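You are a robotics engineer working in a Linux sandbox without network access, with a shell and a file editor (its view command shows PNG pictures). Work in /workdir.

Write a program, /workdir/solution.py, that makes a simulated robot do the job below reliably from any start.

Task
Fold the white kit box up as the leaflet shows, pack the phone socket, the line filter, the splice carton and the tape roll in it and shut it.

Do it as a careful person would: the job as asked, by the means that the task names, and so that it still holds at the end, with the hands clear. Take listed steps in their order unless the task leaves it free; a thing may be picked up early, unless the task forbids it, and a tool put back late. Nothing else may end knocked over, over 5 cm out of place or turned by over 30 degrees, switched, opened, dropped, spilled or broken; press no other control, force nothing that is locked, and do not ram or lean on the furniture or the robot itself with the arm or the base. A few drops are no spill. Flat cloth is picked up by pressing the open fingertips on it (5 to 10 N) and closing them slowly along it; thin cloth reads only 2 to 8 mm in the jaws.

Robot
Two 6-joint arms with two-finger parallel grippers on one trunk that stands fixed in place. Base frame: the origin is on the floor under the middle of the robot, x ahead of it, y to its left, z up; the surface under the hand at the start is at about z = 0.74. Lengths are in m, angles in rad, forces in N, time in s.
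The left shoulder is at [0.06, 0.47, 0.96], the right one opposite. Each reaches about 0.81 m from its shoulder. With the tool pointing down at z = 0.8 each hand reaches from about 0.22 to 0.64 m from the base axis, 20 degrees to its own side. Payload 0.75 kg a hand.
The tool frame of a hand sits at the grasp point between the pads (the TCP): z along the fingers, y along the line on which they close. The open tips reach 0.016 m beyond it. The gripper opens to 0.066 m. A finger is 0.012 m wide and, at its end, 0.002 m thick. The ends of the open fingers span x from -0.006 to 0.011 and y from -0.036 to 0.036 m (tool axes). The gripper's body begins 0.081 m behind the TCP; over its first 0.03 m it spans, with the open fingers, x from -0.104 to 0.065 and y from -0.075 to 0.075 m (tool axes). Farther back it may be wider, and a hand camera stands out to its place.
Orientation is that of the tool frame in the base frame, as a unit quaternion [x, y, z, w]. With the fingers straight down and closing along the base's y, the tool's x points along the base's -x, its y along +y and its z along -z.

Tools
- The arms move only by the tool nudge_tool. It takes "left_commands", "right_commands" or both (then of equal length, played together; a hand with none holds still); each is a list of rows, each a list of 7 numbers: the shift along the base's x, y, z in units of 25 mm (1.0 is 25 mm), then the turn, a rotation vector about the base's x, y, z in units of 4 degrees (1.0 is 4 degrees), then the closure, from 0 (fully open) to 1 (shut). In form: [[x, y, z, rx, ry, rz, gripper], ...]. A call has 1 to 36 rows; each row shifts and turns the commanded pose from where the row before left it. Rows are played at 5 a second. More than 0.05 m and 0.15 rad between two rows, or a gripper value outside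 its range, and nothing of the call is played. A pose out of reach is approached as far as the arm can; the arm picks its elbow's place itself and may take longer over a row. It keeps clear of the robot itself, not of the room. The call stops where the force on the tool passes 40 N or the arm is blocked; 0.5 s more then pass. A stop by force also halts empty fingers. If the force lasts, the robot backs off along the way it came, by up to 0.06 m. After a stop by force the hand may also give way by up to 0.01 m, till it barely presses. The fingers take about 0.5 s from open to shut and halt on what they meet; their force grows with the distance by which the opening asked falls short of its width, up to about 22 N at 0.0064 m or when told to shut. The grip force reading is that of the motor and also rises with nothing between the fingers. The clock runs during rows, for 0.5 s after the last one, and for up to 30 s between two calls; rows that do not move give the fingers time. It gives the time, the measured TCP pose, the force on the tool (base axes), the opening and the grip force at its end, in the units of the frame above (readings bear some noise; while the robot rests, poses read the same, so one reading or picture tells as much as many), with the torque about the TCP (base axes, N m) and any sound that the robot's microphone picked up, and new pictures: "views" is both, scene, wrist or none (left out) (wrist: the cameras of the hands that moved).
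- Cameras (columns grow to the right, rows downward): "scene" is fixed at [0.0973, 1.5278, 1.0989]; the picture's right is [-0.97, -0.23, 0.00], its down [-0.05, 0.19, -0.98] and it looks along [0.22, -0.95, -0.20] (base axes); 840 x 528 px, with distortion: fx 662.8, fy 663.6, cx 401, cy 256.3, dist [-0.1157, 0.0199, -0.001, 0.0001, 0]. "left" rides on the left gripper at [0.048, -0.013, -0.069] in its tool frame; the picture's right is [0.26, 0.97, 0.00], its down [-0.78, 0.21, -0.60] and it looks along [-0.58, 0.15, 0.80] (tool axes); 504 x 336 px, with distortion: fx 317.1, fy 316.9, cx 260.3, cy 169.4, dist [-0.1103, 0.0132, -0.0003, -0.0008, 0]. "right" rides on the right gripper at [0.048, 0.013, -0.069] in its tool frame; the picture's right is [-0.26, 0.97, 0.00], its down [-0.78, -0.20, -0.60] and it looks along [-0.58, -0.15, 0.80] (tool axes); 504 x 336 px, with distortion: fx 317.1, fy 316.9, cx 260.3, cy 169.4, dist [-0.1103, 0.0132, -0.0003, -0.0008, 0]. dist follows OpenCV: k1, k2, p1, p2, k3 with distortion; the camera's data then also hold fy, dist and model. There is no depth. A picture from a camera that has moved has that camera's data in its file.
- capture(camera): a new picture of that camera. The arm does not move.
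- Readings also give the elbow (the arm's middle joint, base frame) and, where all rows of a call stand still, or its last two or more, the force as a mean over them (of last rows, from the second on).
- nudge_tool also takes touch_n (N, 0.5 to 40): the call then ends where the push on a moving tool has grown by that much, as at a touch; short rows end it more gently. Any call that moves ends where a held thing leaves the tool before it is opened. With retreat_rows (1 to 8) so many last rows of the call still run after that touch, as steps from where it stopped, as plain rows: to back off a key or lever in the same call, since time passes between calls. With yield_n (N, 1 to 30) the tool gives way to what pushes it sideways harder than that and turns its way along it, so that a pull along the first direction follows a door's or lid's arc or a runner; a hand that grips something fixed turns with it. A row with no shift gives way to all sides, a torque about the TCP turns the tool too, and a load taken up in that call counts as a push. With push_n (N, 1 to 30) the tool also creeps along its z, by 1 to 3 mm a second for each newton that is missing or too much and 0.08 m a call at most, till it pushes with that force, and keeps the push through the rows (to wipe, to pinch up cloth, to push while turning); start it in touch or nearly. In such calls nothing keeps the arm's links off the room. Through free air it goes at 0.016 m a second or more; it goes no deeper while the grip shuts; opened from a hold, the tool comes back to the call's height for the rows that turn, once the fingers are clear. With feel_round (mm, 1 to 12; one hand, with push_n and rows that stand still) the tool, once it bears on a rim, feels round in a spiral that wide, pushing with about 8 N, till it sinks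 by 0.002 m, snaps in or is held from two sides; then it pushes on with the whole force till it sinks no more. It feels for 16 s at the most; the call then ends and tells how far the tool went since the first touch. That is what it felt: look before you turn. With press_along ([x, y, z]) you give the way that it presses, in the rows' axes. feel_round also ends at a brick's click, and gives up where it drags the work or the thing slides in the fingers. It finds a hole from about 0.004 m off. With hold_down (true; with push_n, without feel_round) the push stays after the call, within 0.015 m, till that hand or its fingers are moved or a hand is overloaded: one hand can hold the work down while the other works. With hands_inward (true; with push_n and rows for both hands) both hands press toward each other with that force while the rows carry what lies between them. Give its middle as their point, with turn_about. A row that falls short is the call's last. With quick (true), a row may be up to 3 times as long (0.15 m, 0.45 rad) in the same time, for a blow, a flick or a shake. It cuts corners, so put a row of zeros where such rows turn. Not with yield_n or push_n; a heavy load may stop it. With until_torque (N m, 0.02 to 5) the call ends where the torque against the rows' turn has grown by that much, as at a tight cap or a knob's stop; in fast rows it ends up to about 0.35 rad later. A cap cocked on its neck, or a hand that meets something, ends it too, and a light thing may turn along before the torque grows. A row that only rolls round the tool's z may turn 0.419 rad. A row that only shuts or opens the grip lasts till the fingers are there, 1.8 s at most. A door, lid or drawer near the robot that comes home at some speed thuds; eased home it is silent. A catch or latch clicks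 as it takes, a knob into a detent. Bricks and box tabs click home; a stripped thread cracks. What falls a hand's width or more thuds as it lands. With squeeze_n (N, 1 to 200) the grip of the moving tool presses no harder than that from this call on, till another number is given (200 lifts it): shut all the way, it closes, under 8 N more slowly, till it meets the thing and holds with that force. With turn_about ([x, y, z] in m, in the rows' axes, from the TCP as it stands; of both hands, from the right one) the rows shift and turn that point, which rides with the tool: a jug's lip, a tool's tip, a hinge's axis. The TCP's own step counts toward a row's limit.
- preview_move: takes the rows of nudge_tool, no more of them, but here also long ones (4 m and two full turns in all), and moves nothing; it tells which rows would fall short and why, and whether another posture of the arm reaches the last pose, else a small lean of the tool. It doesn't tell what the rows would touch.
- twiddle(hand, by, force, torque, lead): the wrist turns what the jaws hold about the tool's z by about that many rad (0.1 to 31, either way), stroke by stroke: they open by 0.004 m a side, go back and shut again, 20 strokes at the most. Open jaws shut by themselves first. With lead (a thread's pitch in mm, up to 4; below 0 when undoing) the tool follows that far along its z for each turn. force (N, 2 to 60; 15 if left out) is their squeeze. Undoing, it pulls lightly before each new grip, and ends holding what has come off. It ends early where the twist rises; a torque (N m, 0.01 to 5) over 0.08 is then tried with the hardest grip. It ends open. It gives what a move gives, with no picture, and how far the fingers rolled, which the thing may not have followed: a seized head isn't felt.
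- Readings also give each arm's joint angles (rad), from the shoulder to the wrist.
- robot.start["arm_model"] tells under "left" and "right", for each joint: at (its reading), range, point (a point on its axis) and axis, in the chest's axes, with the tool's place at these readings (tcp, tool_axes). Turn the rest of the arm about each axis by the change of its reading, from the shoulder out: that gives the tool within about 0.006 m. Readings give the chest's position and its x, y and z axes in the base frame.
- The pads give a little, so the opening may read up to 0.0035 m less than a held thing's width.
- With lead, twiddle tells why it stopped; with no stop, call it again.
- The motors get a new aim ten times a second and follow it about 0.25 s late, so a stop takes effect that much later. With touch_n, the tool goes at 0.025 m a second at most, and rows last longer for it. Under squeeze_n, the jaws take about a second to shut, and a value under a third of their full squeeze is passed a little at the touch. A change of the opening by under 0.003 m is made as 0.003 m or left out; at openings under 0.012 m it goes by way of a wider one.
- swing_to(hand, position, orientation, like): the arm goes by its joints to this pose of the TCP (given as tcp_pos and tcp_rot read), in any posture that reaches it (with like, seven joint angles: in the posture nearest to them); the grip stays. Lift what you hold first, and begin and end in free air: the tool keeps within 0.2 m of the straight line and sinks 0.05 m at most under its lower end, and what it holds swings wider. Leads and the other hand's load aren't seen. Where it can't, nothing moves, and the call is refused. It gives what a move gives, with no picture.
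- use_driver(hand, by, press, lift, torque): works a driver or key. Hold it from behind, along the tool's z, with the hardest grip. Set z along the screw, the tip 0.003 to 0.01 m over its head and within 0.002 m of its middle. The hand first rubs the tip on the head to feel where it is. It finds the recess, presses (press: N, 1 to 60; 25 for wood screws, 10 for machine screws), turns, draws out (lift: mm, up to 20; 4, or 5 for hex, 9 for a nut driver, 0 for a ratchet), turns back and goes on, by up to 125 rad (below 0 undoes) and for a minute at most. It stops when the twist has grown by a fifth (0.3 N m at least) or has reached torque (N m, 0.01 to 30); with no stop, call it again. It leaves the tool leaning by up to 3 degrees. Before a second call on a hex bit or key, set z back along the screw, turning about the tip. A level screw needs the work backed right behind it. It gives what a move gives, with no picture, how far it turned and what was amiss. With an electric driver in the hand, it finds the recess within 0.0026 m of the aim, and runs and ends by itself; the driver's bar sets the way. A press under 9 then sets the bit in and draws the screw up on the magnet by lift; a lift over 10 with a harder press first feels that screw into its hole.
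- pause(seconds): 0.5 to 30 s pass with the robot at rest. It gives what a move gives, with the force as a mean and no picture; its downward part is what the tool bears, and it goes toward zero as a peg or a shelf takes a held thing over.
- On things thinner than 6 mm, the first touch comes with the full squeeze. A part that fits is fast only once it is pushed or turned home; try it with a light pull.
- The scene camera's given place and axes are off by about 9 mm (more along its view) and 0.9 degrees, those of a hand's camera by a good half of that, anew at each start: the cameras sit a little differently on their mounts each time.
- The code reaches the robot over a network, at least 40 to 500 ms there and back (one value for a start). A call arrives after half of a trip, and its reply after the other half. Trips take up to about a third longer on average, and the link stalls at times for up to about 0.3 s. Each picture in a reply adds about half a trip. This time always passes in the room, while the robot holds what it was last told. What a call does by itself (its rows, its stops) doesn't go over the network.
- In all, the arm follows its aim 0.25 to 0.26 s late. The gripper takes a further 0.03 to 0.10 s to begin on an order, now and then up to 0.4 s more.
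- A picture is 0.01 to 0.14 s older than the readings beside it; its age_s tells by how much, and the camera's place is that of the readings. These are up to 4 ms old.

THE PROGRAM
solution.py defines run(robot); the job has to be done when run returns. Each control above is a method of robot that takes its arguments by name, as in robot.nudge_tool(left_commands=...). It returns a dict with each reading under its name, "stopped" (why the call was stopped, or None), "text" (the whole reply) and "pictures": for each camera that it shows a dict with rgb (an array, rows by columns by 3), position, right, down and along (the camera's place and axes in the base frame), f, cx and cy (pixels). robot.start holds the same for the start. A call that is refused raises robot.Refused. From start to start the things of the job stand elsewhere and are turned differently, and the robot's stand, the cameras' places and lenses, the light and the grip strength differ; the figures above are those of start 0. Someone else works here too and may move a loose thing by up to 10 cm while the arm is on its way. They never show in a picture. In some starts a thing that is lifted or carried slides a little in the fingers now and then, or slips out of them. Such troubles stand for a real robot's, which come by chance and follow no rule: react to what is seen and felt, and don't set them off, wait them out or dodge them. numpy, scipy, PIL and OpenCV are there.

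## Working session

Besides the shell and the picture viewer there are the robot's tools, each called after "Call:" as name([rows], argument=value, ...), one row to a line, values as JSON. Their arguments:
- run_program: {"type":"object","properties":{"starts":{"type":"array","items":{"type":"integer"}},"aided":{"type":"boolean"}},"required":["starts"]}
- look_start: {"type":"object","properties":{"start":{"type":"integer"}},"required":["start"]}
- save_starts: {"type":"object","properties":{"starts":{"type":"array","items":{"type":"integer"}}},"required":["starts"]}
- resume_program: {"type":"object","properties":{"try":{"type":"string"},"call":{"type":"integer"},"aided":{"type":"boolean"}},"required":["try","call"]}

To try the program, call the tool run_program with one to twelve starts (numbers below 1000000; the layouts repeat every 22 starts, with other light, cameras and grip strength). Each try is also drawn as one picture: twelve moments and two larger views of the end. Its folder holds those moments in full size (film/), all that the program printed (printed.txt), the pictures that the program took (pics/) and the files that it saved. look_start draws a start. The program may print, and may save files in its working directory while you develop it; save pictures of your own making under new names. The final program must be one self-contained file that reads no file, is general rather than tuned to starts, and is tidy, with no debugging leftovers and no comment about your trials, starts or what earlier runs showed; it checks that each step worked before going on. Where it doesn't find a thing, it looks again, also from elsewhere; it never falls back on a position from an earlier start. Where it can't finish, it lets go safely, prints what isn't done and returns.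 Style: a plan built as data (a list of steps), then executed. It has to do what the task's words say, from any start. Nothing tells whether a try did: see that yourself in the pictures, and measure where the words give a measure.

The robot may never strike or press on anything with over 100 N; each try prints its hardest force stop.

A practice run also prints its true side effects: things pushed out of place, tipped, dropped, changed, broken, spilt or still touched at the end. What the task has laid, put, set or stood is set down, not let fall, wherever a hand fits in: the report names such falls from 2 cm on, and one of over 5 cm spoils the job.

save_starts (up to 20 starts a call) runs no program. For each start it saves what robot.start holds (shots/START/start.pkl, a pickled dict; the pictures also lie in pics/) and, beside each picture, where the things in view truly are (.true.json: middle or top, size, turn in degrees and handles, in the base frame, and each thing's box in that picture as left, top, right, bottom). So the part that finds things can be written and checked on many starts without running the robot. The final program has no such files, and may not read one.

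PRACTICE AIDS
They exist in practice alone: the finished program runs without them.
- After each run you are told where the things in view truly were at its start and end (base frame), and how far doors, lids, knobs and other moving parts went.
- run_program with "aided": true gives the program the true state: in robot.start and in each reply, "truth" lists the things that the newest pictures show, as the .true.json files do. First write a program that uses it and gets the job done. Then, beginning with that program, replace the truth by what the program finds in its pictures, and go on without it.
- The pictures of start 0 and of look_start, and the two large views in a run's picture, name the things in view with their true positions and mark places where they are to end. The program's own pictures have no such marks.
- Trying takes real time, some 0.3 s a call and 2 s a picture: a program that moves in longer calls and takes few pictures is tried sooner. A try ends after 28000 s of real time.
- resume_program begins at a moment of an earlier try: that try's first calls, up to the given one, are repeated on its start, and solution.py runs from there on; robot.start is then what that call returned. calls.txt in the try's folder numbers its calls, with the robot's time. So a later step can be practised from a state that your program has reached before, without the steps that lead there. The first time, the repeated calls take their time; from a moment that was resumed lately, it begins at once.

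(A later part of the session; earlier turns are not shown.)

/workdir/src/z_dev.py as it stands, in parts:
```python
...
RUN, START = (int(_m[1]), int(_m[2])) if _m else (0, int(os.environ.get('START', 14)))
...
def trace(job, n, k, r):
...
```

```bash
cd /workdir; cat > tt.sh <<'E'
# compact trace: sh tt.sh RUN grep-pattern [keep-panels regex]
grep -h "$2" runs/$1/trace.txt | python3 -c "
import sys,re
for l in sys.stdin:
    a,b=l.rstrip().split('|'); a=a.split(); b=b.split(); print(a[0],*a[4:],*[x for x in b if ',' in x or 'tilt' in x or re.match('(${3:-LS|LFE|FW|WT|IW})[-0-9]',x)])"
E
sh tt.sh 060_start29 "roll_inner" | head -34; echo; sh tt.sh 060_start22 "roll_inner" | head -14; for r in 058_start14 058_start4 059_start7 059_start15 059_start3 060_start22 060_start25 060_start29; do echo $r $(grep "lift\|scoop" runs/$r/trace.txt | grep -o "WT[-0-9]*\|IW[-0-9]*" | tr '\n' ' ' | sed 's/ IW/\//g; s/WT//g' | tr ' ' '\n' | uniq | tr '\n' ' '); done
```

```text
c448 r[-11,-183,69]e[-1,-1,1] w65.4/66 g0 F8 0.5,1.7,-0.4 LS71 LFE69 FW9 WT11 IW50
c449 r[-8,-111,35]e[2,-2,0] w65.7/66 g0 F6 0.7,1.7,-0.2 LS71 LFE69 FW25 WT11 IW50
c450 r[-8,-93,65]e[2,-4,-2] w65.7/66 g0 F4 0.7,1.7,-0.2 LS70 LFE81 FW68 WT11 IW50
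c451 r[-6,-81,68]e[4,-5,-1] w65.7/66 g1 F12 0.7,1.7,-0.2 LS70 LFE93 FW86 WT10 IW46
c452 r[-8,-83,61]e[2,-3,1] w46.0/46 g0 F4 0.7,1.7,-0.2 LS71 LFE98 FW90 WT8 IW43
c453 r[-6,-74,59]e[4,4,15] w36.5/35 g0 F17 0.7,1.7,-0.2 LS78 LFE108 FW94 WT15 IW62
c454 r[-10,-89,67]e[0,-2,0] w66.1/66 g0 F12 0.7,1.9,-0.2 LS79 LFE86 FW73 WT11 IW51
c455 r[-6,-79,70]e[4,-3,0] w66.1/66 g0 F11 0.7,1.9,-0.2 LS78 LFE91 FW88 WT11 IW49
c456 r[-8,-83,61]e[2,-2,0] w46.4/46 g0 F4 0.7,2.1,-0.1 LS78 LFE93 FW90 WT10 IW48
c457 r[-6,-76,52]e[4,2,8] w36.5/35 g0 F13 0.7,2.1,-0.1 LS82 LFE94 FW91 WT14 IW79
c458 r[-10,-87,66]e[0,0,-1] w66.1/66 g0 F11 0.7,2.1,-0.1 LS82 LFE87 FW75 WT11 IW51
c459 r[-7,-77,70]e[3,-1,0] w66.1/66 g0 F11 0.7,2.1,-0.1 LS82 LFE91 FW91 WT11 IW51
c460 r[-7,-82,61]e[3,-2,0] w46.0/46 g0 F4 0.7,2.1,-0.1 LS81 LFE91 FW90 WT11 IW50
c461 r[-7,-77,50]e[3,2,7] w35.0/35 g2 F14 0.7,2.1,-0.1 LS82 LFE91 FW91 WT13 IW83
c462 r[-7,-79,45]e[3,4,19] w28.9/26 g6 F22 1.3,2.1,-0.1 LS83 LFE91 FW91 WT14 IW97
c463 r[-5,-79,40]e[5,7,33] w25.5/22 g11 F31 1.5,3.1,0.1 LS84 LFE91 FW91 WT21 IW106
c464 r[-11,-92,88]e[-1,0,3] w30.8/30 g0 F5 1.7,3.1,-0.1 LS80 LFE80 FW50 WT12 IW63
c474 r[-13,-183,68]e[-3,-2,-1] w65.7/66 g0 F9 -0.0,2.4,-0.2 LS80 LFE80 FW50 WT12 IW63
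c475 r[-10,-110,37]e[0,-1,2] w65.7/66 g0 F5 -0.0,2.4,-0.2 LS79 LFE86 FW73 WT15 IW75
c476 r[-10,-89,65]e[0,-1,-2] w65.7/66 g0 F4 -0.0,2.6,-0.2 LS76 LFE84 FW71 WT12 IW63
c477 r[-6,-78,69]e[4,-2,0] w66.1/66 g1 F10 -0.0,2.6,-0.2 LS76 LFE97 FW89 WT10 IW57
c478 r[-10,-81,60]e[0,-1,-1] w46.0/46 g1 F4 -0.0,2.6,-0.2 LS77 LFE98 FW91 WT10 IW56
c479 r[-7,-74,57]e[3,4,13] w36.9/35 g3 F16 -0.0,2.6,-0.2 LS80 LFE100 FW92 WT9 IW74
c480 r[-10,-88,66]e[0,-1,-1] w66.1/66 g0 F12 -0.0,2.6,-0.2 LS80 LFE86 FW73 WT11 IW62
c481 r[-8,-78,69]e[2,-3,0] w66.1/66 g0 F13 -0.0,2.6,-0.2 LS80 LFE90 FW88 WT11 IW62
c482 r[-8,-82,59]e[2,-1,-2] w46.4/46 g0 F4 -0.0,2.6,-0.2 LS80 LFE92 FW89 WT10 IW61
c483 r[-7,-77,49]e[3,2,6] w34.6/35 g0 F5 -0.0,2.6,-0.2 LS83 LFE93 FW90 WT13 IW84
c484 r[-7,-79,43]e[3,4,17] w27.7/26 g5 F20 -0.0,2.6,-0.2 LS84 LFE91 FW91 WT16 IW100
c485 r[-5,-80,39]e[5,6,32] w23.9/22 g12 F35 0.2,3.2,0.1 LS85 LFE91 FW91 WT22 IW108
c486 r[-11,-94,87]e[-1,-2,2] w29.6/30 g0 F5 -0.0,2.6,-0.2 LS81 LFE80 FW51 WT13 IW66
c497 r[-11,-183,69]e[-1,-1,1] w65.7/66 g0 F8 -0.2,9.2,-0.0 LS80 LFE80 FW50 WT13 IW65
c498 r[-9,-110,37]e[1,-1,2] w65.7/66 g0 F5 0.4,9.2,-0.0 LS79 LFE84 FW69 WT14 IW73
c499 r[-10,-90,66]e[0,-1,-1] w65.7/66 g0 F3 0.4,9.2,-0.0 LS76 LFE82 FW64 WT13 IW65
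c500 r[-9,-79,69]e[1,-3,0] w65.7/66 g0 F10 0.4,9.2,-0.0 LS75 LFE86 FW79 WT12 IW63

c372 r[-7,-183,68]e[3,-2,-1] w66.0/66 g0 F6 0.1,-0.2,-0.1 LS70 LFE68 FW9 WT50 IW11
c373 r[-6,-111,34]e[4,-3,-1] w66.0/66 g0 F6 0.1,-0.4,-0.1 LS70 LFE68 FW24 WT50 IW11
c374 r[-6,-92,66]e[4,-4,-1] w66.0/66 g0 F3 0.1,-0.4,-0.1 LS69 LFE82 FW71 WT50 IW11
c375 r[-4,-81,67]e[6,-6,-2] w66.0/66 g0 F12 0.1,-0.4,-0.1 LS69 LFE100 FW87 WT42 IW10
c376 r[-6,-83,59]e[4,-3,-1] w46.5/46 g0 F4 0.1,-0.4,-0.1 LS70 LFE104 FW91 WT39 IW9
c377 r[-5,-75,58]e[5,4,14] w35.3/35 g1 F20 0.1,-0.2,-0.1 LS81 LFE114 FW94 WT52 IW24
c378 r[-8,-88,65]e[2,0,-2] w66.0/66 g0 F13 0.1,-0.2,-0.1 LS80 LFE87 FW76 WT47 IW11
c379 r[-4,-80,67]e[6,-4,-3] w66.0/66 g1 F12 0.1,-0.2,-0.1 LS80 LFE96 FW89 WT45 IW11
c380 r[-6,-83,59]e[4,-3,-2] w45.6/46 g0 F3 0.1,-0.2,-0.1 LS80 LFE100 FW91 WT44 IW11
c381 r[-5,-78,48]e[5,0,4] w36.6/35 g0 F14 0.1,-0.2,-0.1 LS88 LFE95 FW91 WT74 IW23
c382 r[-3,-83,33]e[7,0,7] w25.1/26 g2 F14 0.1,-0.0,0.1 LS90 LFE91 FW90 WT100 IW35
c383 r[-4,-85,12]e[6,1,5] w21.4/22 g1 F9 0.3,-0.0,0.3 LS90 LFE90 FW90 WT102 IW58
c384 r[-6,-89,21]e[4,4,14] w11.5/12 g0 F7 2.1,1.8,-0.1 LS89 LFE90 FW90 WT81 IW98
c385 r[-6,-88,21]e[4,5,14] w6.2/0 g8 F10 2.0,5.2,-0.4 LS89 LFE90 FW90 WT84 IW96
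058_start14 14/15 14/29/9/9/9/9/9 4/14 6/16/11/11/11/11/11 8/19 95/28 46/13
058_start4 14/14 15/29/8/8/8/8 5/13 8/16 3/11 8/18 90/27 44/12
059_start7 IW8/8/8/8/8/8 4/13 6/15/10/10/10 8/19 97/26 47/12
059_start15 14/14 14/28/8/8/8 4/14 6/16/11/11/11 8/20 101/27 49/12
059_start3 14/15/5/5/5/5/5/5 10/30/11/11/11/11/11 3/16 7/20/13/13/13/13/13 5/19 20/109 8/54
060_start22 18/27 3/8 7/12 11/15 6/10 5/10 11/17 102/24 50/11
060_start25 IW3/3/3/3/3/3 13/20 15/34/12/12/12/12/12 4/16 9/21 3/14 3/13 7/19 26/98 11/48
060_start29 14/16 14/32/10/10/10/10/10 4/16 5/18/13/13/13/13/13 6/19 27/100 11/50Exception ignored on flushing sys.stdout:
BrokenPipeError: [Errno 32] Broken pipe
```

```bash
cd /workdir; ls; wc -l src/*.py; cat m.sh o.sh tt.sh
```

```text
__pycache__
an1.py
an10.py
an11.py
an12.py
an13.py
an14.py
an15.py
an16.py
an2.py
an20.py
an21.py
an22.py
an23.py
an24.py
an25.py
an26.py
an27.py
an28.py
an29.py
an3.py
an30.py
an31.py
an32.py
an33.py
an4.py
an40.py
an41.py
an42.py
an43.py
an44.py
an45.py
an46.py
an47.py
an48.py
an49.py
an5.py
an6.py
an7.py
an8.py
an9.py
b.sh
cal.py
dev
ds.py
fake.py
fall.sh
fit1.pkl
fit_005_start14.pkl
fit_005_start20.pkl
fo.sh
geo.py
last.sh
last2.sh
lay.py
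lk.py
m.sh
mont.py
o.sh
old
pics
replay.py
rp.py
runs
shots
solution.py
src
start0
sub.py
t1.py
t2.py
tr.py
tt.sh
v
vis0.py
vis1.py
   369 src/a_motion.py
   636 src/b_vision.py
   204 src/c_setup.py
   209 src/d_strokes.py
   264 src/e_fold.py
   222 src/f_pack.py
    53 src/g_plan.py
     6 src/x1.py
     6 src/x10.py
    11 src/x2.py
    17 src/x3.py
    48 src/x4.py
    62 src/x5.py
    12 src/x6.py
    81 src/x7.py
    77 src/x8.py
    11 src/x9.py
   135 src/z_dev.py
  2423 total
cd /workdir; cat src/[a-m]_*.py src/z_dev.py "$@" > solution.py; python3 -m py_compile solution.py
# compact out.txt: sh o.sh RUN_GLOB [grep -v pattern] [width]
for d in runs/$1*; do echo "== $d"; grep -v "${2:-^zzz}" $d/out.txt | sed -e 's/^  *//; s/  */ /g; s/^look //; s/stopped in row/stop/; s/the held thing left.*/held/' | cut -c1-${3:-110} | awk '/^#/{printf "\n%s: ", $0; next}{printf "%s | ", $0}END{print ""}'; done; date +%T
# compact trace: sh tt.sh RUN grep-pattern [keep-panels regex]
grep -h "$2" runs/$1/trace.txt | python3 -c "
import sys,re
for l in sys.stdin:
    a,b=l.rstrip().split('|'); a=a.split(); b=b.split(); print(a[0],*a[4:],*[x for x in b if ',' in x or 'tilt' in x or re.match('(${3:-LS|LFE|FW|WT|IW})[-0-9]',x)])"
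```

```bash
cd /workdir; cat src/a_motion.py
```

```text
"""Fold the white kit box, pack the four things in it and shut it.

Lengths are in mm and forces in N. Fold angles are in degrees, joint angles in rad.
"""
import re
from collections import namedtuple
from contextlib import contextmanager, suppress
from functools import partial
from itertools import islice, product

import cv2
import numpy as np
from scipy.optimize import least_squares
from scipy.spatial.transform import Rotation


class Trouble(Exception):
    """A step cannot go on as planned."""


# ---------------------------------------------------------------- geometry

EX, EY, EZ = np.eye(3)
inv, norm = np.linalg.inv, np.linalg.norm


def sind(a):
    return np.sin(np.radians(a))


def cosd(a):
    return np.cos(np.radians(a))


def unit(v):
    return np.asarray(v, float) / norm(v)


def expr(v):
    return cv2.Rodrigues(np.array(v, float))[0]


def logr(R):
    return Rotation.from_matrix(R).as_rotvec()


def turn(axis, degrees):
    return expr(np.asarray(axis) * np.radians(degrees))


def pose(p=(0, 0, 0), R=np.eye(3)):
    T = np.eye(4)
    T[:3, :3], T[:3, 3] = R, p
    return T


def twist(x):
    """The pose given by a shift and a rotation vector."""
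    return pose(x[:3], expr(x[3:]))


def carry(T, points):
    return np.asarray(points, float) @ T[:3, :3].T + T[:3, 3]


def heading(T):
    return np.degrees(np.arctan2(T[1, 0], T[0, 0]))


def tool_axes(fingers, closing):
    z = unit(fingers)
    y = unit(closing - z * (closing @ z))
    return np.array([np.cross(y, z), y, z]).T


# ---------------------------------------------------------------- the arms

SIDE = {"left": 1, "right": -1}
UPPER_ARM, FOREARM, HAND = np.array([59.55, 0, 300]), 300, 200
SHOULDER = np.array([60, 470, 960])
LIMITS = np.array([[-3.05, 3.05], [-1.815, 1.22], [.3, 3.1], [-3.05, 3.05], [-1.83, 2.19], [-3.05, 3.05]])
SAG = np.array([0, 2.9, 2.9, 8, 8, 0]) * 1e-6                # rad per N mm of the links' weight
FRICTION = np.array([4, 4.5, 6, 3, 3, 5]) * 1e-3             # rad by which a moving joint trails
GEAR_FRICTION = np.array([0, 1.15, .9, 0, 0, 0]) * 1e-6      # and more of that per N mm of load
COMPLIANCE = np.array([10.5, 3.8, 4.4, 13, 27, 50]) * 1e-6      # rad per N mm of load
TIP = np.array([3.2, 0, 15.3])                        # between the fingertips, tool axes
TIP_THICKNESS, TIP_WIDTH, OPEN = 2.16, 9.7, 66
RECESS = .1                                           # slope at which a finger's inner face recedes from its tip
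FULL_SQUEEZE = 200
DOWN = np.diag([-1., 1, -1])

# A waypoint: tool pose, opening, force on the work, number of rows. None keeps what was.
Via = namedtuple("Via", "pose width force rows", defaults=(None,) * 4)


def placed(tips, R):
    """The tool pose with these axes that has the fingertips at this point."""
    return pose(np.asarray(tips, float) - R @ TIP, R)


def leaning(closing, roll=0, pitch=0):
    """Axes of a tool that points down and closes along this direction, rolled about x and then pitched about y."""
    closing = unit(closing)
    return tool_axes(closing * sind(roll) - EZ * cosd(roll), closing * cosd(roll) + EZ * sind(roll)) @ turn(EY, pitch)


def flipped(R):
    """The same grasp with the fingers changed over."""
    return R * [-1, -1, 1]


def about_y(a):
    c, s = np.cos(a), np.sin(a)
    return np.array([[c, 0, s], [0, 1, 0], [-s, 0, c]])


def about_z(a):
    c, s = np.cos(a), np.sin(a)
    return np.array([[c, -s, 0], [s, c, 0], [0, 0, 1]])


class Arm:
    """One arm's kinematics, their calibration, and the offsets that make the soft joints track."""

    def __init__(self, name, reading):
        self.name, self.side = name, SIDE[name]
        self.shoulder = SHOULDER * [1, self.side, 1]
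        self.offsets, self.base, self.tool = np.zeros(6), np.eye(4), np.eye(4)
        self.read(reading)
        self.resync()
        self.width = self.opening
        self.command = self.forward(self.q - self.sag(self.q))

    def links(self, q):
        s = self.side
        R0 = about_z(-s * q[0])
        R1 = R0 @ about_y(q[1])
        R2 = R1 @ about_y(q[2])
        R3 = R2 @ about_z(-s * q[3])
        R4 = R3 @ about_y(q[4])
        R5 = R4 @ about_z(-s * q[5])
        elbow = self.shoulder + R1 @ UPPER_ARM
        wrist = elbow + R2[:, 2] * FOREARM
        points = np.array([self.shoulder, self.shoulder, elbow, wrist, wrist, wrist])
        axes = np.array([-s * EZ, R0[:, 1], R1[:, 1], -s * R2[:, 2], R3[:, 1], -s * R4[:, 2]])
        return pose(wrist + R5[:, 2] * HAND, R5), points, axes

    def forward(self, q):
        return self.links(q)[0]

    def inverse(self, T, near=None):
        s, upper = self.side, norm(UPPER_ARM)
        w = T[:3, 3] - T[:3, 2] * HAND - self.shoulder
        c = (w @ w - upper ** 2 - FOREARM ** 2) / (2 * upper * FOREARM)
        if abs(c) > 1:
            return None
        bend, crank = np.arccos(c), np.arctan2(UPPER_ARM[0], UPPER_ARM[2])
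        q0 = -s * np.arctan2(w[1], w[0])
        q1 = np.arctan2(norm(w[:2]), w[2]) - np.arctan2(FOREARM * np.sin(bend), upper + FOREARM * c) - crank
        q2 = bend + crank
        M = (about_z(-s * q0) @ about_y(q1 + q2)).T @ T[:3, :3]
        a, b, g = np.arctan2(M[1, 2], M[0, 2]), np.arccos(np.clip(M[2, 2], -1, 1)), np.arctan2(M[2, 1], -M[2, 0])
        plain = np.array([q0, q1, q2, -s * a, b, -s * g])
        if near is None:
            return plain
        both = [plain, np.array([q0, q1, q2, -s * (a + np.pi), -b, -s * (g + np.pi)])]
        for q in both:
            q[[3, 5]] += 2 * np.pi * np.round((near - q)[[3, 5]] / (2 * np.pi))
        return min(both, key=lambda q: np.abs(q - near).sum())

    def weight(self, q):
        T, points, axes = self.links(q)
        masses = [(.9, points[1:3].mean(0), 2), (.7, points[2:4].mean(0), 3), (.9, points[3] + T[:3, :3] @ [10, 0, 90], 6)]
        torque = np.zeros(6)
        for kg, at, joints in masses:
            torque[:joints] += (np.cross(axes, at - points) @ (-9.81 * kg * EZ))[:joints]
        return torque

    def sag(self, q):
        return SAG * self.weight(q)

    def miss(self):
        """How far the fingertips are from where they are meant to be."""
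        return carry(self.true_pose(), TIP) - carry(self.true_pose(self.aim), TIP)

    def read(self, reading):
        value = lambda key: np.array(reading[f"{self.name}_{key}"], float)
        self.reported = pose(value("tcp_pos") * 1000, Rotation.from_quat(value("tcp_rot")).as_matrix())
        coarse = np.delete(value("joint angles"), 2)
        fine = self.inverse(self.reported, coarse)
        self.q = fine if fine is not None and np.abs(fine - coarse).max() < .01 else coarse
        self.opening, self.squeeze, self.felt = float(value("opening")) * 1000, float(value("gripper_force")), value("force")

    def resync(self):
        """After a stop the commanded pose is only roughly known."""
        self.command, self.aim, self.adrift = self.forward(self.q), self.q.copy(), True
        self.drift, self.bias, self.force = np.zeros(6), np.zeros(6), np.zeros(3)

    def true_pose(self, q=None):
        return self.base @ self.forward((self.q if q is None else q) + self.offsets) @ self.tool

    def joints_for(self, T, near=None):
        q = self.inverse(inv(self.base) @ T @ inv(self.tool), None if near is None else near + self.offsets)
        return None if q is None else q - self.offsets

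    def solve(self, T, near=None):
        q = self.joints_for(T, near)
        if q is None or (q < LIMITS[:, 0] + .03).any() or (q > LIMITS[:, 1] - .03).any():
            raise Trouble(f"the {self.name} hand does not reach {np.round(T[:3, 3])}")
        return q

    def room(self, poses):
        """The smallest margin to a joint's limit or a straight wrist along these poses."""
        q, margin = None, 9
        for T in poses:
            q = self.joints_for(T, q)
            if q is None:
                return -9
            margin = min(margin, (q - LIMITS[:, 0]).min(), (LIMITS[:, 1] - q).min(), abs(q[4]) - .1)
        return margin

    def easiest(self, ways, poses_of):
        """Of several ways to make a stroke, the one that leaves most room. Earlier ones are preferred."""
        def merit(numbered):
            poses = poses_of(numbered[1])
            room = self.room(poses)
            spin = abs(self.joints_for(poses[0])[5]) if room > 0 else 0
            return min(room, .28) - .004 * numbered[0] - .01 * spin
        return max(enumerate(ways), key=merit)[1]

    def row(self, q, width, force, next_q):
        """One row of nudge_tool, led by the sag, the friction and the wanted force."""
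        T, points, axes = self.links(q)
        torque = np.cross(axes, carry(T, TIP) - points) @ force
        step, pressing = q - self.aim, np.sign(torque) * (np.abs(torque) > 1000)
        self.drift = np.clip(self.drift + step / np.where(pressing, .003, .001), -1, 1)
        yielding = (step * pressing < -1e-4) & ((next_q - q) * pressing < 1e-4)
        self.drift = np.where((pressing != 0) & ~yielding, pressing, self.drift)
        before, weight = self.command, self.weight(q)
        friction = (FRICTION + GEAR_FRICTION * np.abs(weight - torque)) * self.drift
        self.command = self.forward(q - SAG * weight + friction + self.bias + COMPLIANCE * torque)
        self.aim, self.width, self.force = q, width, force
        shift = (self.command - before)[:3, 3] / 25
        spin = np.degrees(logr(self.command[:3, :3] @ before[:3, :3].T)) / 4
        return [*map(float, shift), *map(float, spin), float(np.clip(1 - width / OPEN, 0, 1))]

    def path(self, vias, step=20, spin=.1):
        """Rows (joints, opening, force) that take the fingertips along straight lines."""
        q, width, force, rows = self.aim, self.width, self.force, []
        for via in vias:
            via = via if isinstance(via, Via) else Via(via)
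            A = self.true_pose(q)
            B = A if via.pose is None else via.pose
            width1 = width if via.width is None else via.width
            force1 = force if via.force is None else np.asarray(via.force, float)
            a, b, v = carry(A, TIP), carry(B, TIP), logr(B[:3, :3] @ A[:3, :3].T)
            n = via.rows or int(max(1, np.ceil(norm(b - a) / step), np.ceil(norm(v) / spin)))
            t = 0
            while t < 1 - 1e-6:
                dt = min(1 / n, 1 - t)
                while True:
                    R = expr(v * (t + dt)) @ A[:3, :3]
                    q1 = self.solve(pose(a + (b - a) * (t + dt) - R @ TIP, R), q)
                    if np.abs(q1 - q).max() < .18 or dt < .02 / n:
                        break
                    dt *= .7
                t, q = t + dt, q1
                rows.append((q, width + (width1 - width) * t, force + (force1 - force) * t))
            width, force = width1, force1
        return rows

    def joint_path(self, q, width=None, floor=None):
        """Rows that go to these joint angles through free air, the fingertips no lower than floor."""
        width = self.width if width is None else width
        start = self.aim
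        n = int(np.abs((q - start) * [1, 1, 1, .7, .7, .6]).max() / .07) + 1
        while True:
            qs = [start + (q - start) * k / n for k in range(n + 1)]
            if floor is not None:
                qs[1:-1] = [self.lifted(u, floor) for u in qs[1:-1]]
            Ts = [self.forward(u) for u in qs]
            if all(norm(logr(A[:3, :3] @ B[:3, :3].T)) < .115 and norm((A - B)[:3, 3]) < 32 for A, B in zip(Ts, Ts[1:])):
                return [(u, self.width + (width - self.width) * k / n, np.zeros(3)) for k, u in enumerate(qs) if k]
            n += 1

    def lifted(self, q, floor):
        T = self.true_pose(q)
        short = floor - carry(T, TIP)[2]
        up = self.joints_for(pose(EZ * short) @ T, q) if short > 0 else None
        return q if up is None or np.abs(up - q).max() > .5 else up


class Rig:
    """Plays paths on the robot and keeps the arms' readings."""

    def __init__(self, robot):
        self.robot, self.reply, self.clicks = robot, robot.start, 0
        self.arms = {name: Arm(name, robot.start) for name in SIDE}
        self.left, self.right = self.arms["left"], self.arms["right"]

    def call(self, control, **arguments):
        try:
            self.note(getattr(self.robot, control)(**arguments))
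        except self.robot.Refused as refusal:
            for arm in self.arms.values():
                arm.resync()
            raise Trouble(f"a move was refused: {refusal}") from refusal

    def note(self, reply):
        self.reply, self.clicks = reply, self.clicks + "".join(re.findall("heard:.*", reply["text"])).count("click")
        for arm in self.arms.values():
            arm.read(reply)

    def play(self, paths, may_stop=False, **options):
        """Play rows for one arm or both. Returns whether they ran to their end."""
        n = max(map(len, paths.values())) + 2 * ("views" in options)
        paths = {arm: rows + rows[-1:] * (n + 1 - len(rows)) for arm, rows in paths.items()}
        i = 0
        while i < n:
            chunk = range(i, min(i + 36, n))
            rows = {f"{arm.name}_commands": [arm.row(*p[k], p[k + 1][0]) for k in chunk] for arm, p in paths.items()}
            extra = {key: value for key, value in options.items() if key != "views" or chunk.stop == n}
            if any(norm(r[:3]) > 1.95 or norm(r[3:6]) > 2.1 for hand in rows.values() for r in hand):
                extra["quick"] = True
            self.call("nudge_tool", **rows, **extra)
            i, text = chunk.stop, self.reply["text"]
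            if self.reply["stopped"] or "out of reach" in text:
                for arm in self.arms.values():
                    if arm not in paths and arm.force.any():
                        paths[arm] = [(arm.aim, arm.width, arm.force)] * (n + 1)
                    arm.resync()
                slipped = re.search(r"stopped in row (\d+).*held thing left", text)
                if may_stop:
                    return False
                if not slipped:
                    raise Trouble(f"a move was stopped: {self.reply['stopped'] or 'out of reach'}")
                i = chunk.start + int(slipped[1])
        return True

    def move(self, arm, *vias, step=20, spin=.1, **options):
        return self.play({arm: arm.path(vias, step, spin)}, **options)

    def travel(self, arm, T, width=None, **options):
        """Go to a pose by the joints, no lower than its two ends."""
        if arm.adrift:
            self.swing(arm, arm.true_pose(), arm.q)
        floor = min(carry(T, TIP)[2], carry(arm.true_pose(arm.aim), TIP)[2])
        arm.bias = np.zeros(6)
        return self.play({arm: arm.joint_path(arm.solve(T), width, floor)}, **options)

    def swing(self, arm, T, near=None):
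        """Go to a pose in the robot's own way; afterwards the commanded pose is known exactly."""
        q = arm.solve(T, near)
        C = arm.forward(q)
        self.call("swing_to", hand=arm.name, position=list(C[:3, 3] / 1000), like=list(np.insert(q, 2, 0)),
                  orientation=list(Rotation.from_matrix(C[:3, :3]).as_quat()))
        arm.resync()
        arm.command, arm.adrift = C, False

    def settle(self, arm, within=1.0, tries=2):
        """Take out what is left of the fingertips' error at the end of a move."""
        for _ in range(tries):
            if norm(arm.miss()) < within:
                return
            error = arm.aim - arm.q
            large = np.abs(error) > .0012
            arm.bias += np.where(large & (np.sign(error) * arm.drift > .9), .9 * error, 0)
            arm.drift = np.where(large, np.sign(error), arm.drift)
            self.play({arm: [(arm.aim, arm.width, arm.force)] * 2})
```

```bash
cd /workdir; sed -n 1,330p src/b_vision.py
```

```text
# ---------------------------------------------------------------- the box

# Box axes: origin in the middle of the floor's inner face, x to the right side, y to the lid.
CARD, CARD_TOP = 1.6, 741.6
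Panel = namedtuple("Panel", "parent hinge outward outline")


def both_halves(half):
    half = np.array(half, float)
    return np.r_[half, half[::-1] * [-1, 1]]


def box_panels():
    panels = {
        "floor": Panel(None, None, None, both_halves([(91, -94.5), (91, 94.6)])),
        "front wall": Panel("floor", -94.5, -EY, both_halves([(91, -146.6), (91, -94.5)])),
        "wall top": Panel("front wall", -146.6, -EY, both_halves([(88.5, -151.4), (91, -146.6)])),
        "inner wall": Panel("wall top", -151.4, -EY, both_halves(
            [(32.7, -202.1), (35, -204.1), (66.5, -204.1), (68.2, -202.1), (85.5, -202.1), (88.5, -151.4)])),
        "back wall": Panel("floor", 94.6, EY, both_halves([(91, 94.6), (91, 146.7)])),
        "lid": Panel("back wall", 146.7, EY, both_halves([(87.5, 146.7), (87.5, 328.7)])),
        "lid flap": Panel("lid", 328.7, EY, both_halves([(83.5, 328.7), (71.7, 373.4)])),
    }
    for side, s in (("right", 1), ("left", -1)):
        mirrored = lambda points: (np.array(points, float) * [s, 1])[::s]
        panels[f"{side} side"] = Panel("floor", 91 * s, EX * s, mirrored([(91, -92.1), (142.9, -92.1), (142.9, 92.1), (91, 92.1)]))
        panels[f"{side} front ear"] = Panel(f"{side} side", -92.1, -EY, mirrored(
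            [(92.8, -92.1), (92.8, -152.5), (131.2, -152.5), (141.4, -132.6), (141.4, -92.1)]))
        panels[f"{side} back ear"] = Panel(f"{side} side", 92.1, EY, mirrored(
            [(92.8, 92.1), (141.5, 92.1), (141.5, 128.4), (131.5, 148.4), (92.8, 148.4)]))
        panels[f"{side} lid wing"] = Panel("lid", 87.5 * s, EX * s, mirrored(
            [(87.5, 150.6), (100.3, 154.4), (113.2, 166.8), (123.2, 182.2), (132.6, 200.5), (132.6, 306.2), (87.5, 324.2)]))
    return panels


PANELS = box_panels()
ROLLED = {"front wall": 90, "wall top": 87.5, "inner wall": 92, "left front ear": 90, "right front ear": 90}


def rim_samples(outline, spacing=4):
    """Points along a panel's edges, with the direction that leads off the panel."""
    points, outward = [], []
    for a, b in zip(outline, np.roll(outline, -1, 0)):
        length = norm(b - a)
        if length > 7:
            along, n = (b - a) / length, max(1, int((length - 4) / spacing))
            points += [[*(a + along * (2 + (k + .5) * (length - 4) / n)), 0] for k in range(n)]
            outward += [[along[1], -along[0], 0]] * n
    return np.reshape(points, (-1, 3)), np.reshape(outward, (-1, 3))


def is_cut(name, points):
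    """Which of a panel's rim points lie on a cut edge rather than on a crease."""
    creases = [panel for other, panel in PANELS.items() if panel.parent and name in (other, panel.parent)]
    return np.all([np.abs(points @ np.abs(panel.outward) - panel.hinge) > .1 for panel in creases], 0)


def family(name):
    """A panel and all that hang on it."""
    return [name] + [member for child, panel in PANELS.items() if panel.parent == name for member in family(child)]


def half_planes(outline):
    hull = cv2.convexHull(np.float32(outline))[:, 0].astype(float)
    normals = np.array([unit([dy, -dx]) for dx, dy in np.roll(hull, -1, 0) - hull])
    return normals.T, (normals * hull).sum(1)


def face_samples(outline, spacing=3):
    """Points all over a convex outline."""
    (normals, limits), low, high = half_planes(outline), outline.min(0), outline.max(0)
    xs, ys = (np.linspace(a, b, int((b - a) / spacing) + 2) for a, b in zip(low, high))
    points = np.array([(x, y, 0) for x in xs for y in ys])
    return points[(points[:, :2] @ normals - limits < .5).all(1)]


FACES = {name: face_samples(panel.outline) for name, panel in PANELS.items()}
RIMS = {name: rim_samples(panel.outline) for name, panel in PANELS.items()}
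RIM_POINTS, RIM_OUTWARD = map(np.concatenate, zip(*RIMS.values()))
RIM_OWNER = np.concatenate([[k] * len(points) for k, (points, _) in enumerate(RIMS.values())]).astype(int)
RIM_PANEL = np.array(list(PANELS))[RIM_OWNER]
RIM_CUT = np.concatenate([is_cut(name, points) for name, (points, _) in RIMS.items()])
HULLS = {name: half_planes(panel.outline) for name, panel in PANELS.items()}


class Box:
    """Where the box lies and how far each panel is folded."""

    def __init__(self, x, y, yaw, angles=None):
        self.x, self.y, self.yaw = x, y, yaw
        self.angles = dict(angles or dict.fromkeys(PANELS, 0.))

    def but(self, dx=0, dy=0, dyaw=0, angles=()):
        return Box(self.x + dx, self.y + dy, self.yaw + dyaw, {**self.angles, **dict(angles)})

    @property
    def frame(self):
        return pose([self.x, self.y, CARD_TOP], about_z(np.radians(self.yaw)))

    def placements(self):
        """For each panel, the pose that takes points of the flat blank to the base frame."""
        placed = {"floor": self.frame}
        for name, panel in list(PANELS.items())[1:]:
            placed[name] = placed[panel.parent]
            if self.angles[name]:
                pivot = np.abs(panel.outward) * panel.hinge - EZ * CARD / 2
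                R = turn(np.cross(panel.outward, EZ), self.angles[name])
                placed[name] = placed[name] @ pose(pivot - R @ pivot, R)
        return placed

    def points(self):
        return np.concatenate([carry(T, FACES[name]) for name, T in self.placements().items()])

    def toward(self, other, share):
        """The box this share of the way to another place, turning about the middle of the blank."""
        start, end = (carry(box.frame, EY * 85) for box in (self, other))
        yaw = self.yaw + (other.yaw - self.yaw) * share
        return Box(*(start + (end - start) * share - turn(EZ, yaw) @ EY * 85)[:2], yaw, self.angles)

    def rim(self, depths=0):
        """The panels' edges, at these depths under their inner faces: points, directions along them and off the panels."""
        T = np.array(list(self.placements().values()))[RIM_OWNER]
        turned = lambda vectors: (T[:, :3, :3] @ vectors[..., None])[..., 0]
        return (turned(RIM_POINTS - np.multiply.outer(depths, EZ)) + T[:, :3, 3],
                turned(np.cross(EZ, RIM_OUTWARD)), turned(RIM_OUTWARD))

    def faces(self, eye):
        """For each panel, whether the eye sees its outer face, and whether the face seen is bright."""
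        T = np.array(list(self.placements().values()))
        outer = ((eye - T[:, :3, 3]) * T[:, :3, 2]).sum(1) < 0
        return outer, ~outer | (T[:, 2, 2] < -.4)

    def seen_through(self, eye, points):
        """The panel met first on each line of sight through these points (-1 for none), and at what share of their distance."""
        first, nearest = np.full(points.shape[:-1], -1), np.full(points.shape[:-1], np.inf)
        for k, ((normals, limits), T) in enumerate(zip(HULLS.values(), self.placements().values())):
            e, p = (eye - T[:3, 3]) @ T[:3, :3], (points - T[:3, 3]) @ T[:3, :3]
            drop = e[2] - p[..., 2]
            reach = (e[2] + CARD * (e[2] < 0)) / np.where(np.abs(drop) < 1e-6, 1e-6, drop)
            hit = e[:2] + (p[..., :2] - e[:2]) * reach[..., None]
            met = (reach > 0) & (reach < nearest) & (hit @ normals - limits < .2).all(-1)
            first[met], nearest[met] = k, reach[met]
        return first, nearest


# ---------------------------------------------------------------- pictures

def square(size):
    return np.ones((size, size), np.uint8)


def broad(mask, size):
    """The parts of a mask that are at least this many cells wide."""
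    return cv2.morphologyEx(np.uint8(mask), cv2.MORPH_OPEN, square(size)) > 0


class Picture:
    """A hand camera's picture, the pose from which it was taken, and how card-like each pixel is."""

    def __init__(self, shot, arm):
        self.rgb, self.q = np.asarray(shot["rgb"]), arm.q.copy()
        self.focal, self.centre = np.array([shot["f"], shot.get("fy", shot["f"])]), np.array([shot["cx"], shot["cy"]])
        self.dist = np.array(shot.get("dist", np.zeros(5)), float)
        axes = Rotation.from_matrix(np.array([shot["right"], shot["down"], shot["along"]]).T).as_matrix()
        self.pose = pose(np.array(shot["position"]) * 1000, axes)
        self.mount = inv(arm.reported) @ self.pose
        self.smooth = cv2.GaussianBlur(self.rgb.astype(np.float32), (0, 0), .7)
        red, _, blue = cv2.split(cv2.GaussianBlur(self.smooth, (0, 0), .8) + 1)
        self.level = np.percentile(red, 85)
        self.black = np.maximum(red, blue) < .36 * self.level
        self.dark = cv2.dilate(cv2.erode(np.uint8(self.black), square(5)), square(13))
        self.tint, self.blue = blue / red, np.ascontiguousarray(self.smooth[..., 2])
        lines = cv2.dilate(cv2.morphologyEx(self.blue, cv2.MORPH_BLACKHAT, square(7)), square(3))
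        self.thin_lines = np.clip(lines / (.14 * self.level), 0, 1)

    def judge(self, card_tint, bench_tint):
        self.card = np.clip((self.tint - bench_tint) / (card_tint - bench_tint) * 2 - .5, 0, 1).astype(np.float32)
        self.card[self.smooth.max(2) < 60] = 0
        self.paleness, self.bench_tint = np.float32(self.blue - bench_tint * self.smooth[..., 0]), bench_tint

    def project(self, points, T=None):
        T = self.pose if T is None else T
        c = (points - T[:3, 3]) @ T[:3, :3]
        xy = c[..., :2] / np.maximum(c[..., 2:], 1)
        x, y, k = xy[..., 0], xy[..., 1], self.dist
        r2 = np.minimum(x * x + y * y, 2.5)
        radial = 1 + k[0] * r2 + k[1] * r2 * r2
        bent = np.stack([x * radial + 2 * k[2] * x * y + k[3] * (r2 + 2 * x * x),
                         y * radial + k[2] * (r2 + 2 * y * y) + 2 * k[3] * x * y], -1)
        return bent * self.focal + self.centre

    def shows(self, pixels, border=4):
        size = np.array(self.rgb.shape[1::-1])
        return ((pixels > border) & (pixels < size - 1 - border)).all(-1)


def sample(image, pixels):
    if not pixels.size:
        return np.zeros(pixels.shape[:-1])
    flat = np.float32(np.clip(pixels, -1e4, 1e4)).reshape(len(pixels), -1, 2)
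    return cv2.remap(image, flat, None, cv2.INTER_LINEAR, borderMode=cv2.BORDER_REPLICATE).reshape(pixels.shape[:-1])


def peaks(values, steps, least):
    """For each row of values, where among these half-pixel steps its peak lies; NaN if it has none this high."""
    i, each = np.clip(values.argmax(1), 1, len(steps) - 2), np.arange(len(values))
    a, b, c = values[each, i - 1], values[each, i], values[each, i + 1]
    return np.where((b > least) & (b >= a) & (b >= c), steps[i] + .5 * np.clip(.5 * (a - c) / (a - 2 * b + c - 1e-6), -1, 1), np.nan)


def find_edges(image, pixels, normals, reach, contrast):
    """The strongest fall in brightness along each normal: where it is, and whether there is one."""
    steps = np.arange(-reach - 1.5, reach + 1.6, .5)
    values = sample(image, pixels[:, None] + normals[:, None] * steps[:, None])
    offsets = peaks(values[:, :-4] - values[:, 4:], steps[2:-2], contrast)
    return pixels + normals * np.nan_to_num(offsets)[:, None], ~np.isnan(offsets)


def image_normals(picture, points, along, outward, T=None):
    pixels = picture.project(points, T)
    d = picture.project(points + along, T) - pixels
    normals = d[:, ::-1] * [1, -1] / (norm(d, axis=1, keepdims=True) + 1e-9)
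    return pixels, normals * np.sign(((picture.project(points + outward, T) - pixels) * normals).sum(1))[:, None]


Edges = namedtuple("Edges", "index depths points pixels normals outline")


def box_edges(picture, box, T=None, cuts=False):
    """The rim points where bright card ends against the bench, and with cuts also those where it ends at a cut edge or gap.

    The outer faces of standing panels take on the bench's colour and do not count as bright.
    """
    eye = (picture.pose if T is None else T)[:3, 3]
    outer, bright = box.faces(eye)
    depths = CARD * (outer & bright)[RIM_OWNER]
    points, along, outward = box.rim(depths)
    sight = (points - eye) / norm(points - eye, axis=1, keepdims=True)
    aside = np.cross(along, sight)
    width = norm(aside, axis=1) + 1e-9
    aside *= (np.sign((aside * outward).sum(1)) * np.where(bright[RIM_OWNER], 1, -1) / width)[:, None]
    panels, shares = box.seen_through(eye, points + np.array([-2.5, 0, 1, 3.2])[:, None, None] * aside)
    outline = (panels[2:] < 0).all(0) & (RIM_CUT | (depths > 0))
    cut = RIM_CUT & ((outward * sight).sum(1) < -.6) & ((shares[1] > .996) | (panels[1] == RIM_OWNER))
    cut |= (RIM_PANEL == "lid") & (depths > 0) & (panels[0] == RIM_OWNER)
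    keep = (panels[0] >= 0) & bright[panels[0]] & (width > .45) & (outline | cut & cuts)
    pixels, normals = image_normals(picture, points[keep], along[keep], aside[keep], T)
    return Edges(np.flatnonzero(keep), depths, points[keep], pixels, normals, outline[keep])


def in_sight(picture, pixels):
    return picture.shows(pixels) & (sample(picture.hidden, pixels) == 0)


def search_box(pictures, box, shift, spin, stride, leave_out=()):
    """Slide and turn the box's outline over the pictures; the best place and its score."""
    grid, angles = np.arange(-shift, shift + 1e-6, stride), np.linspace(-spin, spin, 2 * int(spin * 2.2 / stride) + 1)
    shifts = np.array([(x, y, 0) for x in grid for y in grid])
    middle, scores = carry(box.frame, EY * 80), np.zeros((len(angles), len(shifts)))
    for picture in pictures:
        edges = box_edges(picture, box)
        chosen = np.flatnonzero(~np.isin(RIM_PANEL[edges.index], leave_out))[::3]
        pixel_stride = stride * picture.focal[0] / (picture.pose[2, 3] - CARD_TOP) * .8
        blurred = cv2.GaussianBlur(picture.card, (0, 0), pixel_stride / 2)
        for score, angle in zip(scores, angles if len(chosen) else ()):
            across = edges.normals[chosen] @ turn(EZ, -angle)[:2, :2].T * pixel_stride
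            pixels = picture.project((edges.points[chosen] - middle) @ turn(EZ, angle).T + middle + shifts[:, None])
            score += ((sample(blurred, pixels - across) - sample(blurred, pixels + across)) * in_sight(picture, pixels)).sum(1)
    a, k = np.unravel_index(scores.argmax(), scores.shape)
    origin = turn(EZ, angles[a]) @ (box.frame[:3, 3] - middle) + middle + shifts[k]
    return Box(*origin[:2], box.yaw + angles[a], box.angles), scores.max()


def search_angles(pictures, box, ranges, step, reach=3.5):
    """The box with these panels at the angles that explain the pictures best, and their lead over quite other angles."""
    def evidence(picture, candidate):
        e = box_edges(picture, candidate, cuts=True)
        fall = sample(picture.card, e.pixels - reach * e.normals) - sample(picture.card, e.pixels + reach * e.normals)
        return (np.where(e.outline, fall, sample(picture.thin_lines, e.pixels + e.normals)) - .4) @ in_sight(picture, e.pixels)
    grid = np.array(list(product(*[np.arange(low, high + 1, step) for low, high in ranges.values()])))
    boxes = [box.but(angles=zip(ranges, angles)) for angles in grid]
    scores = np.array([sum(evidence(picture, candidate) for picture in pictures) for candidate in boxes])
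    scores -= .01 * np.abs(grid - [box.angles[name] for name in ranges]).sum(1)
    best = scores.argmax()
    return boxes[best], scores[best] - scores[np.abs(grid - grid[best]).max(1) > 20].max(initial=-np.inf)


def best_angles(pictures, box, loose):
    """Search the loose panels' angles one by one, but a wall's together with that of the panel on it."""
    chains, leads = [("front wall", "wall top"), ("back wall", "lid")], [np.inf]
    for group in chains + [(name,) for name in PANELS if name not in sum(chains, ())]:
        ranges = {name: loose[name] for name in group if name in loose}
        if len(ranges) == 2:
            box, lead = search_angles(pictures, box, ranges, 6, 7)
            box = search_angles(pictures, box, {name: box.angles[name] + np.array([-9, 9]) for name in ranges}, 2)[0]
        elif ranges:
            box, lead = search_angles(pictures, box, ranges, 3)
        leads += [lead] if ranges else []
    return box, min(leads)


def match_box(picture, edges, reach):
    """How far along its normal the picture has each edge point, NaN if nowhere. An outline must part card from bench."""
    steps = np.arange(-reach - 4, reach + 4.1, .5)
    pixels = edges.pixels[:, None] + edges.normals[:, None] * steps[:, None]
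    along = edges.normals[:, None, ::-1] * [2, -2]
    blue, pale, card = (sum(sample(image, pixels + k * along) for k in (-1, 0, 1)) / 3
                        for image in (picture.blue, picture.paleness, picture.card))
    at = lambda values, offset: values[:, 7 + offset:len(steps) - 7 + offset]
    outline = (at(pale, -2) - at(pale, 2)) * 2 * np.clip(2 * (at(card, -4) - at(card, 7)), 0, 1)
    return peaks(np.where(edges.outline[:, None], outline, at(blue, -2) - at(blue, 2)), at(steps[None], 0)[0], .07 * picture.level)


class Freedom:
    """What a fit may vary about a box: its place, the angles of the loose panels, and a little those of the standing ones."""

    def __init__(self, box, loose):
        locked = ROLLED if box.angles["inner wall"] else ()
        self.box, self.names = box, [name for name in PANELS if name in loose or box.angles[name] and name not in locked]
        self.known = np.diag(np.r_[20, 20, 7, [15 if name in loose else 1.5 for name in self.names]] ** -2.)
        self.wanted = np.r_[1, 1, 2.5, [.3 * (np.ptp(loose.get(name, 0)) > 30) for name in self.names]]
        self.motions = np.array([self.varied(d).rim()[0] - self.varied(-d).rim()[0] for d in np.eye(len(self.known)) / 2])

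    def varied(self, x):
        return self.box.but(*x[:3], {name: self.box.angles[name] + d for name, d in zip(self.names, x[3:])})

    def slopes(self, picture, edges, T=None):
        return ((picture.project(edges.points + self.motions[:, edges.index], T) - edges.pixels) * edges.normals).sum(-1).T
```

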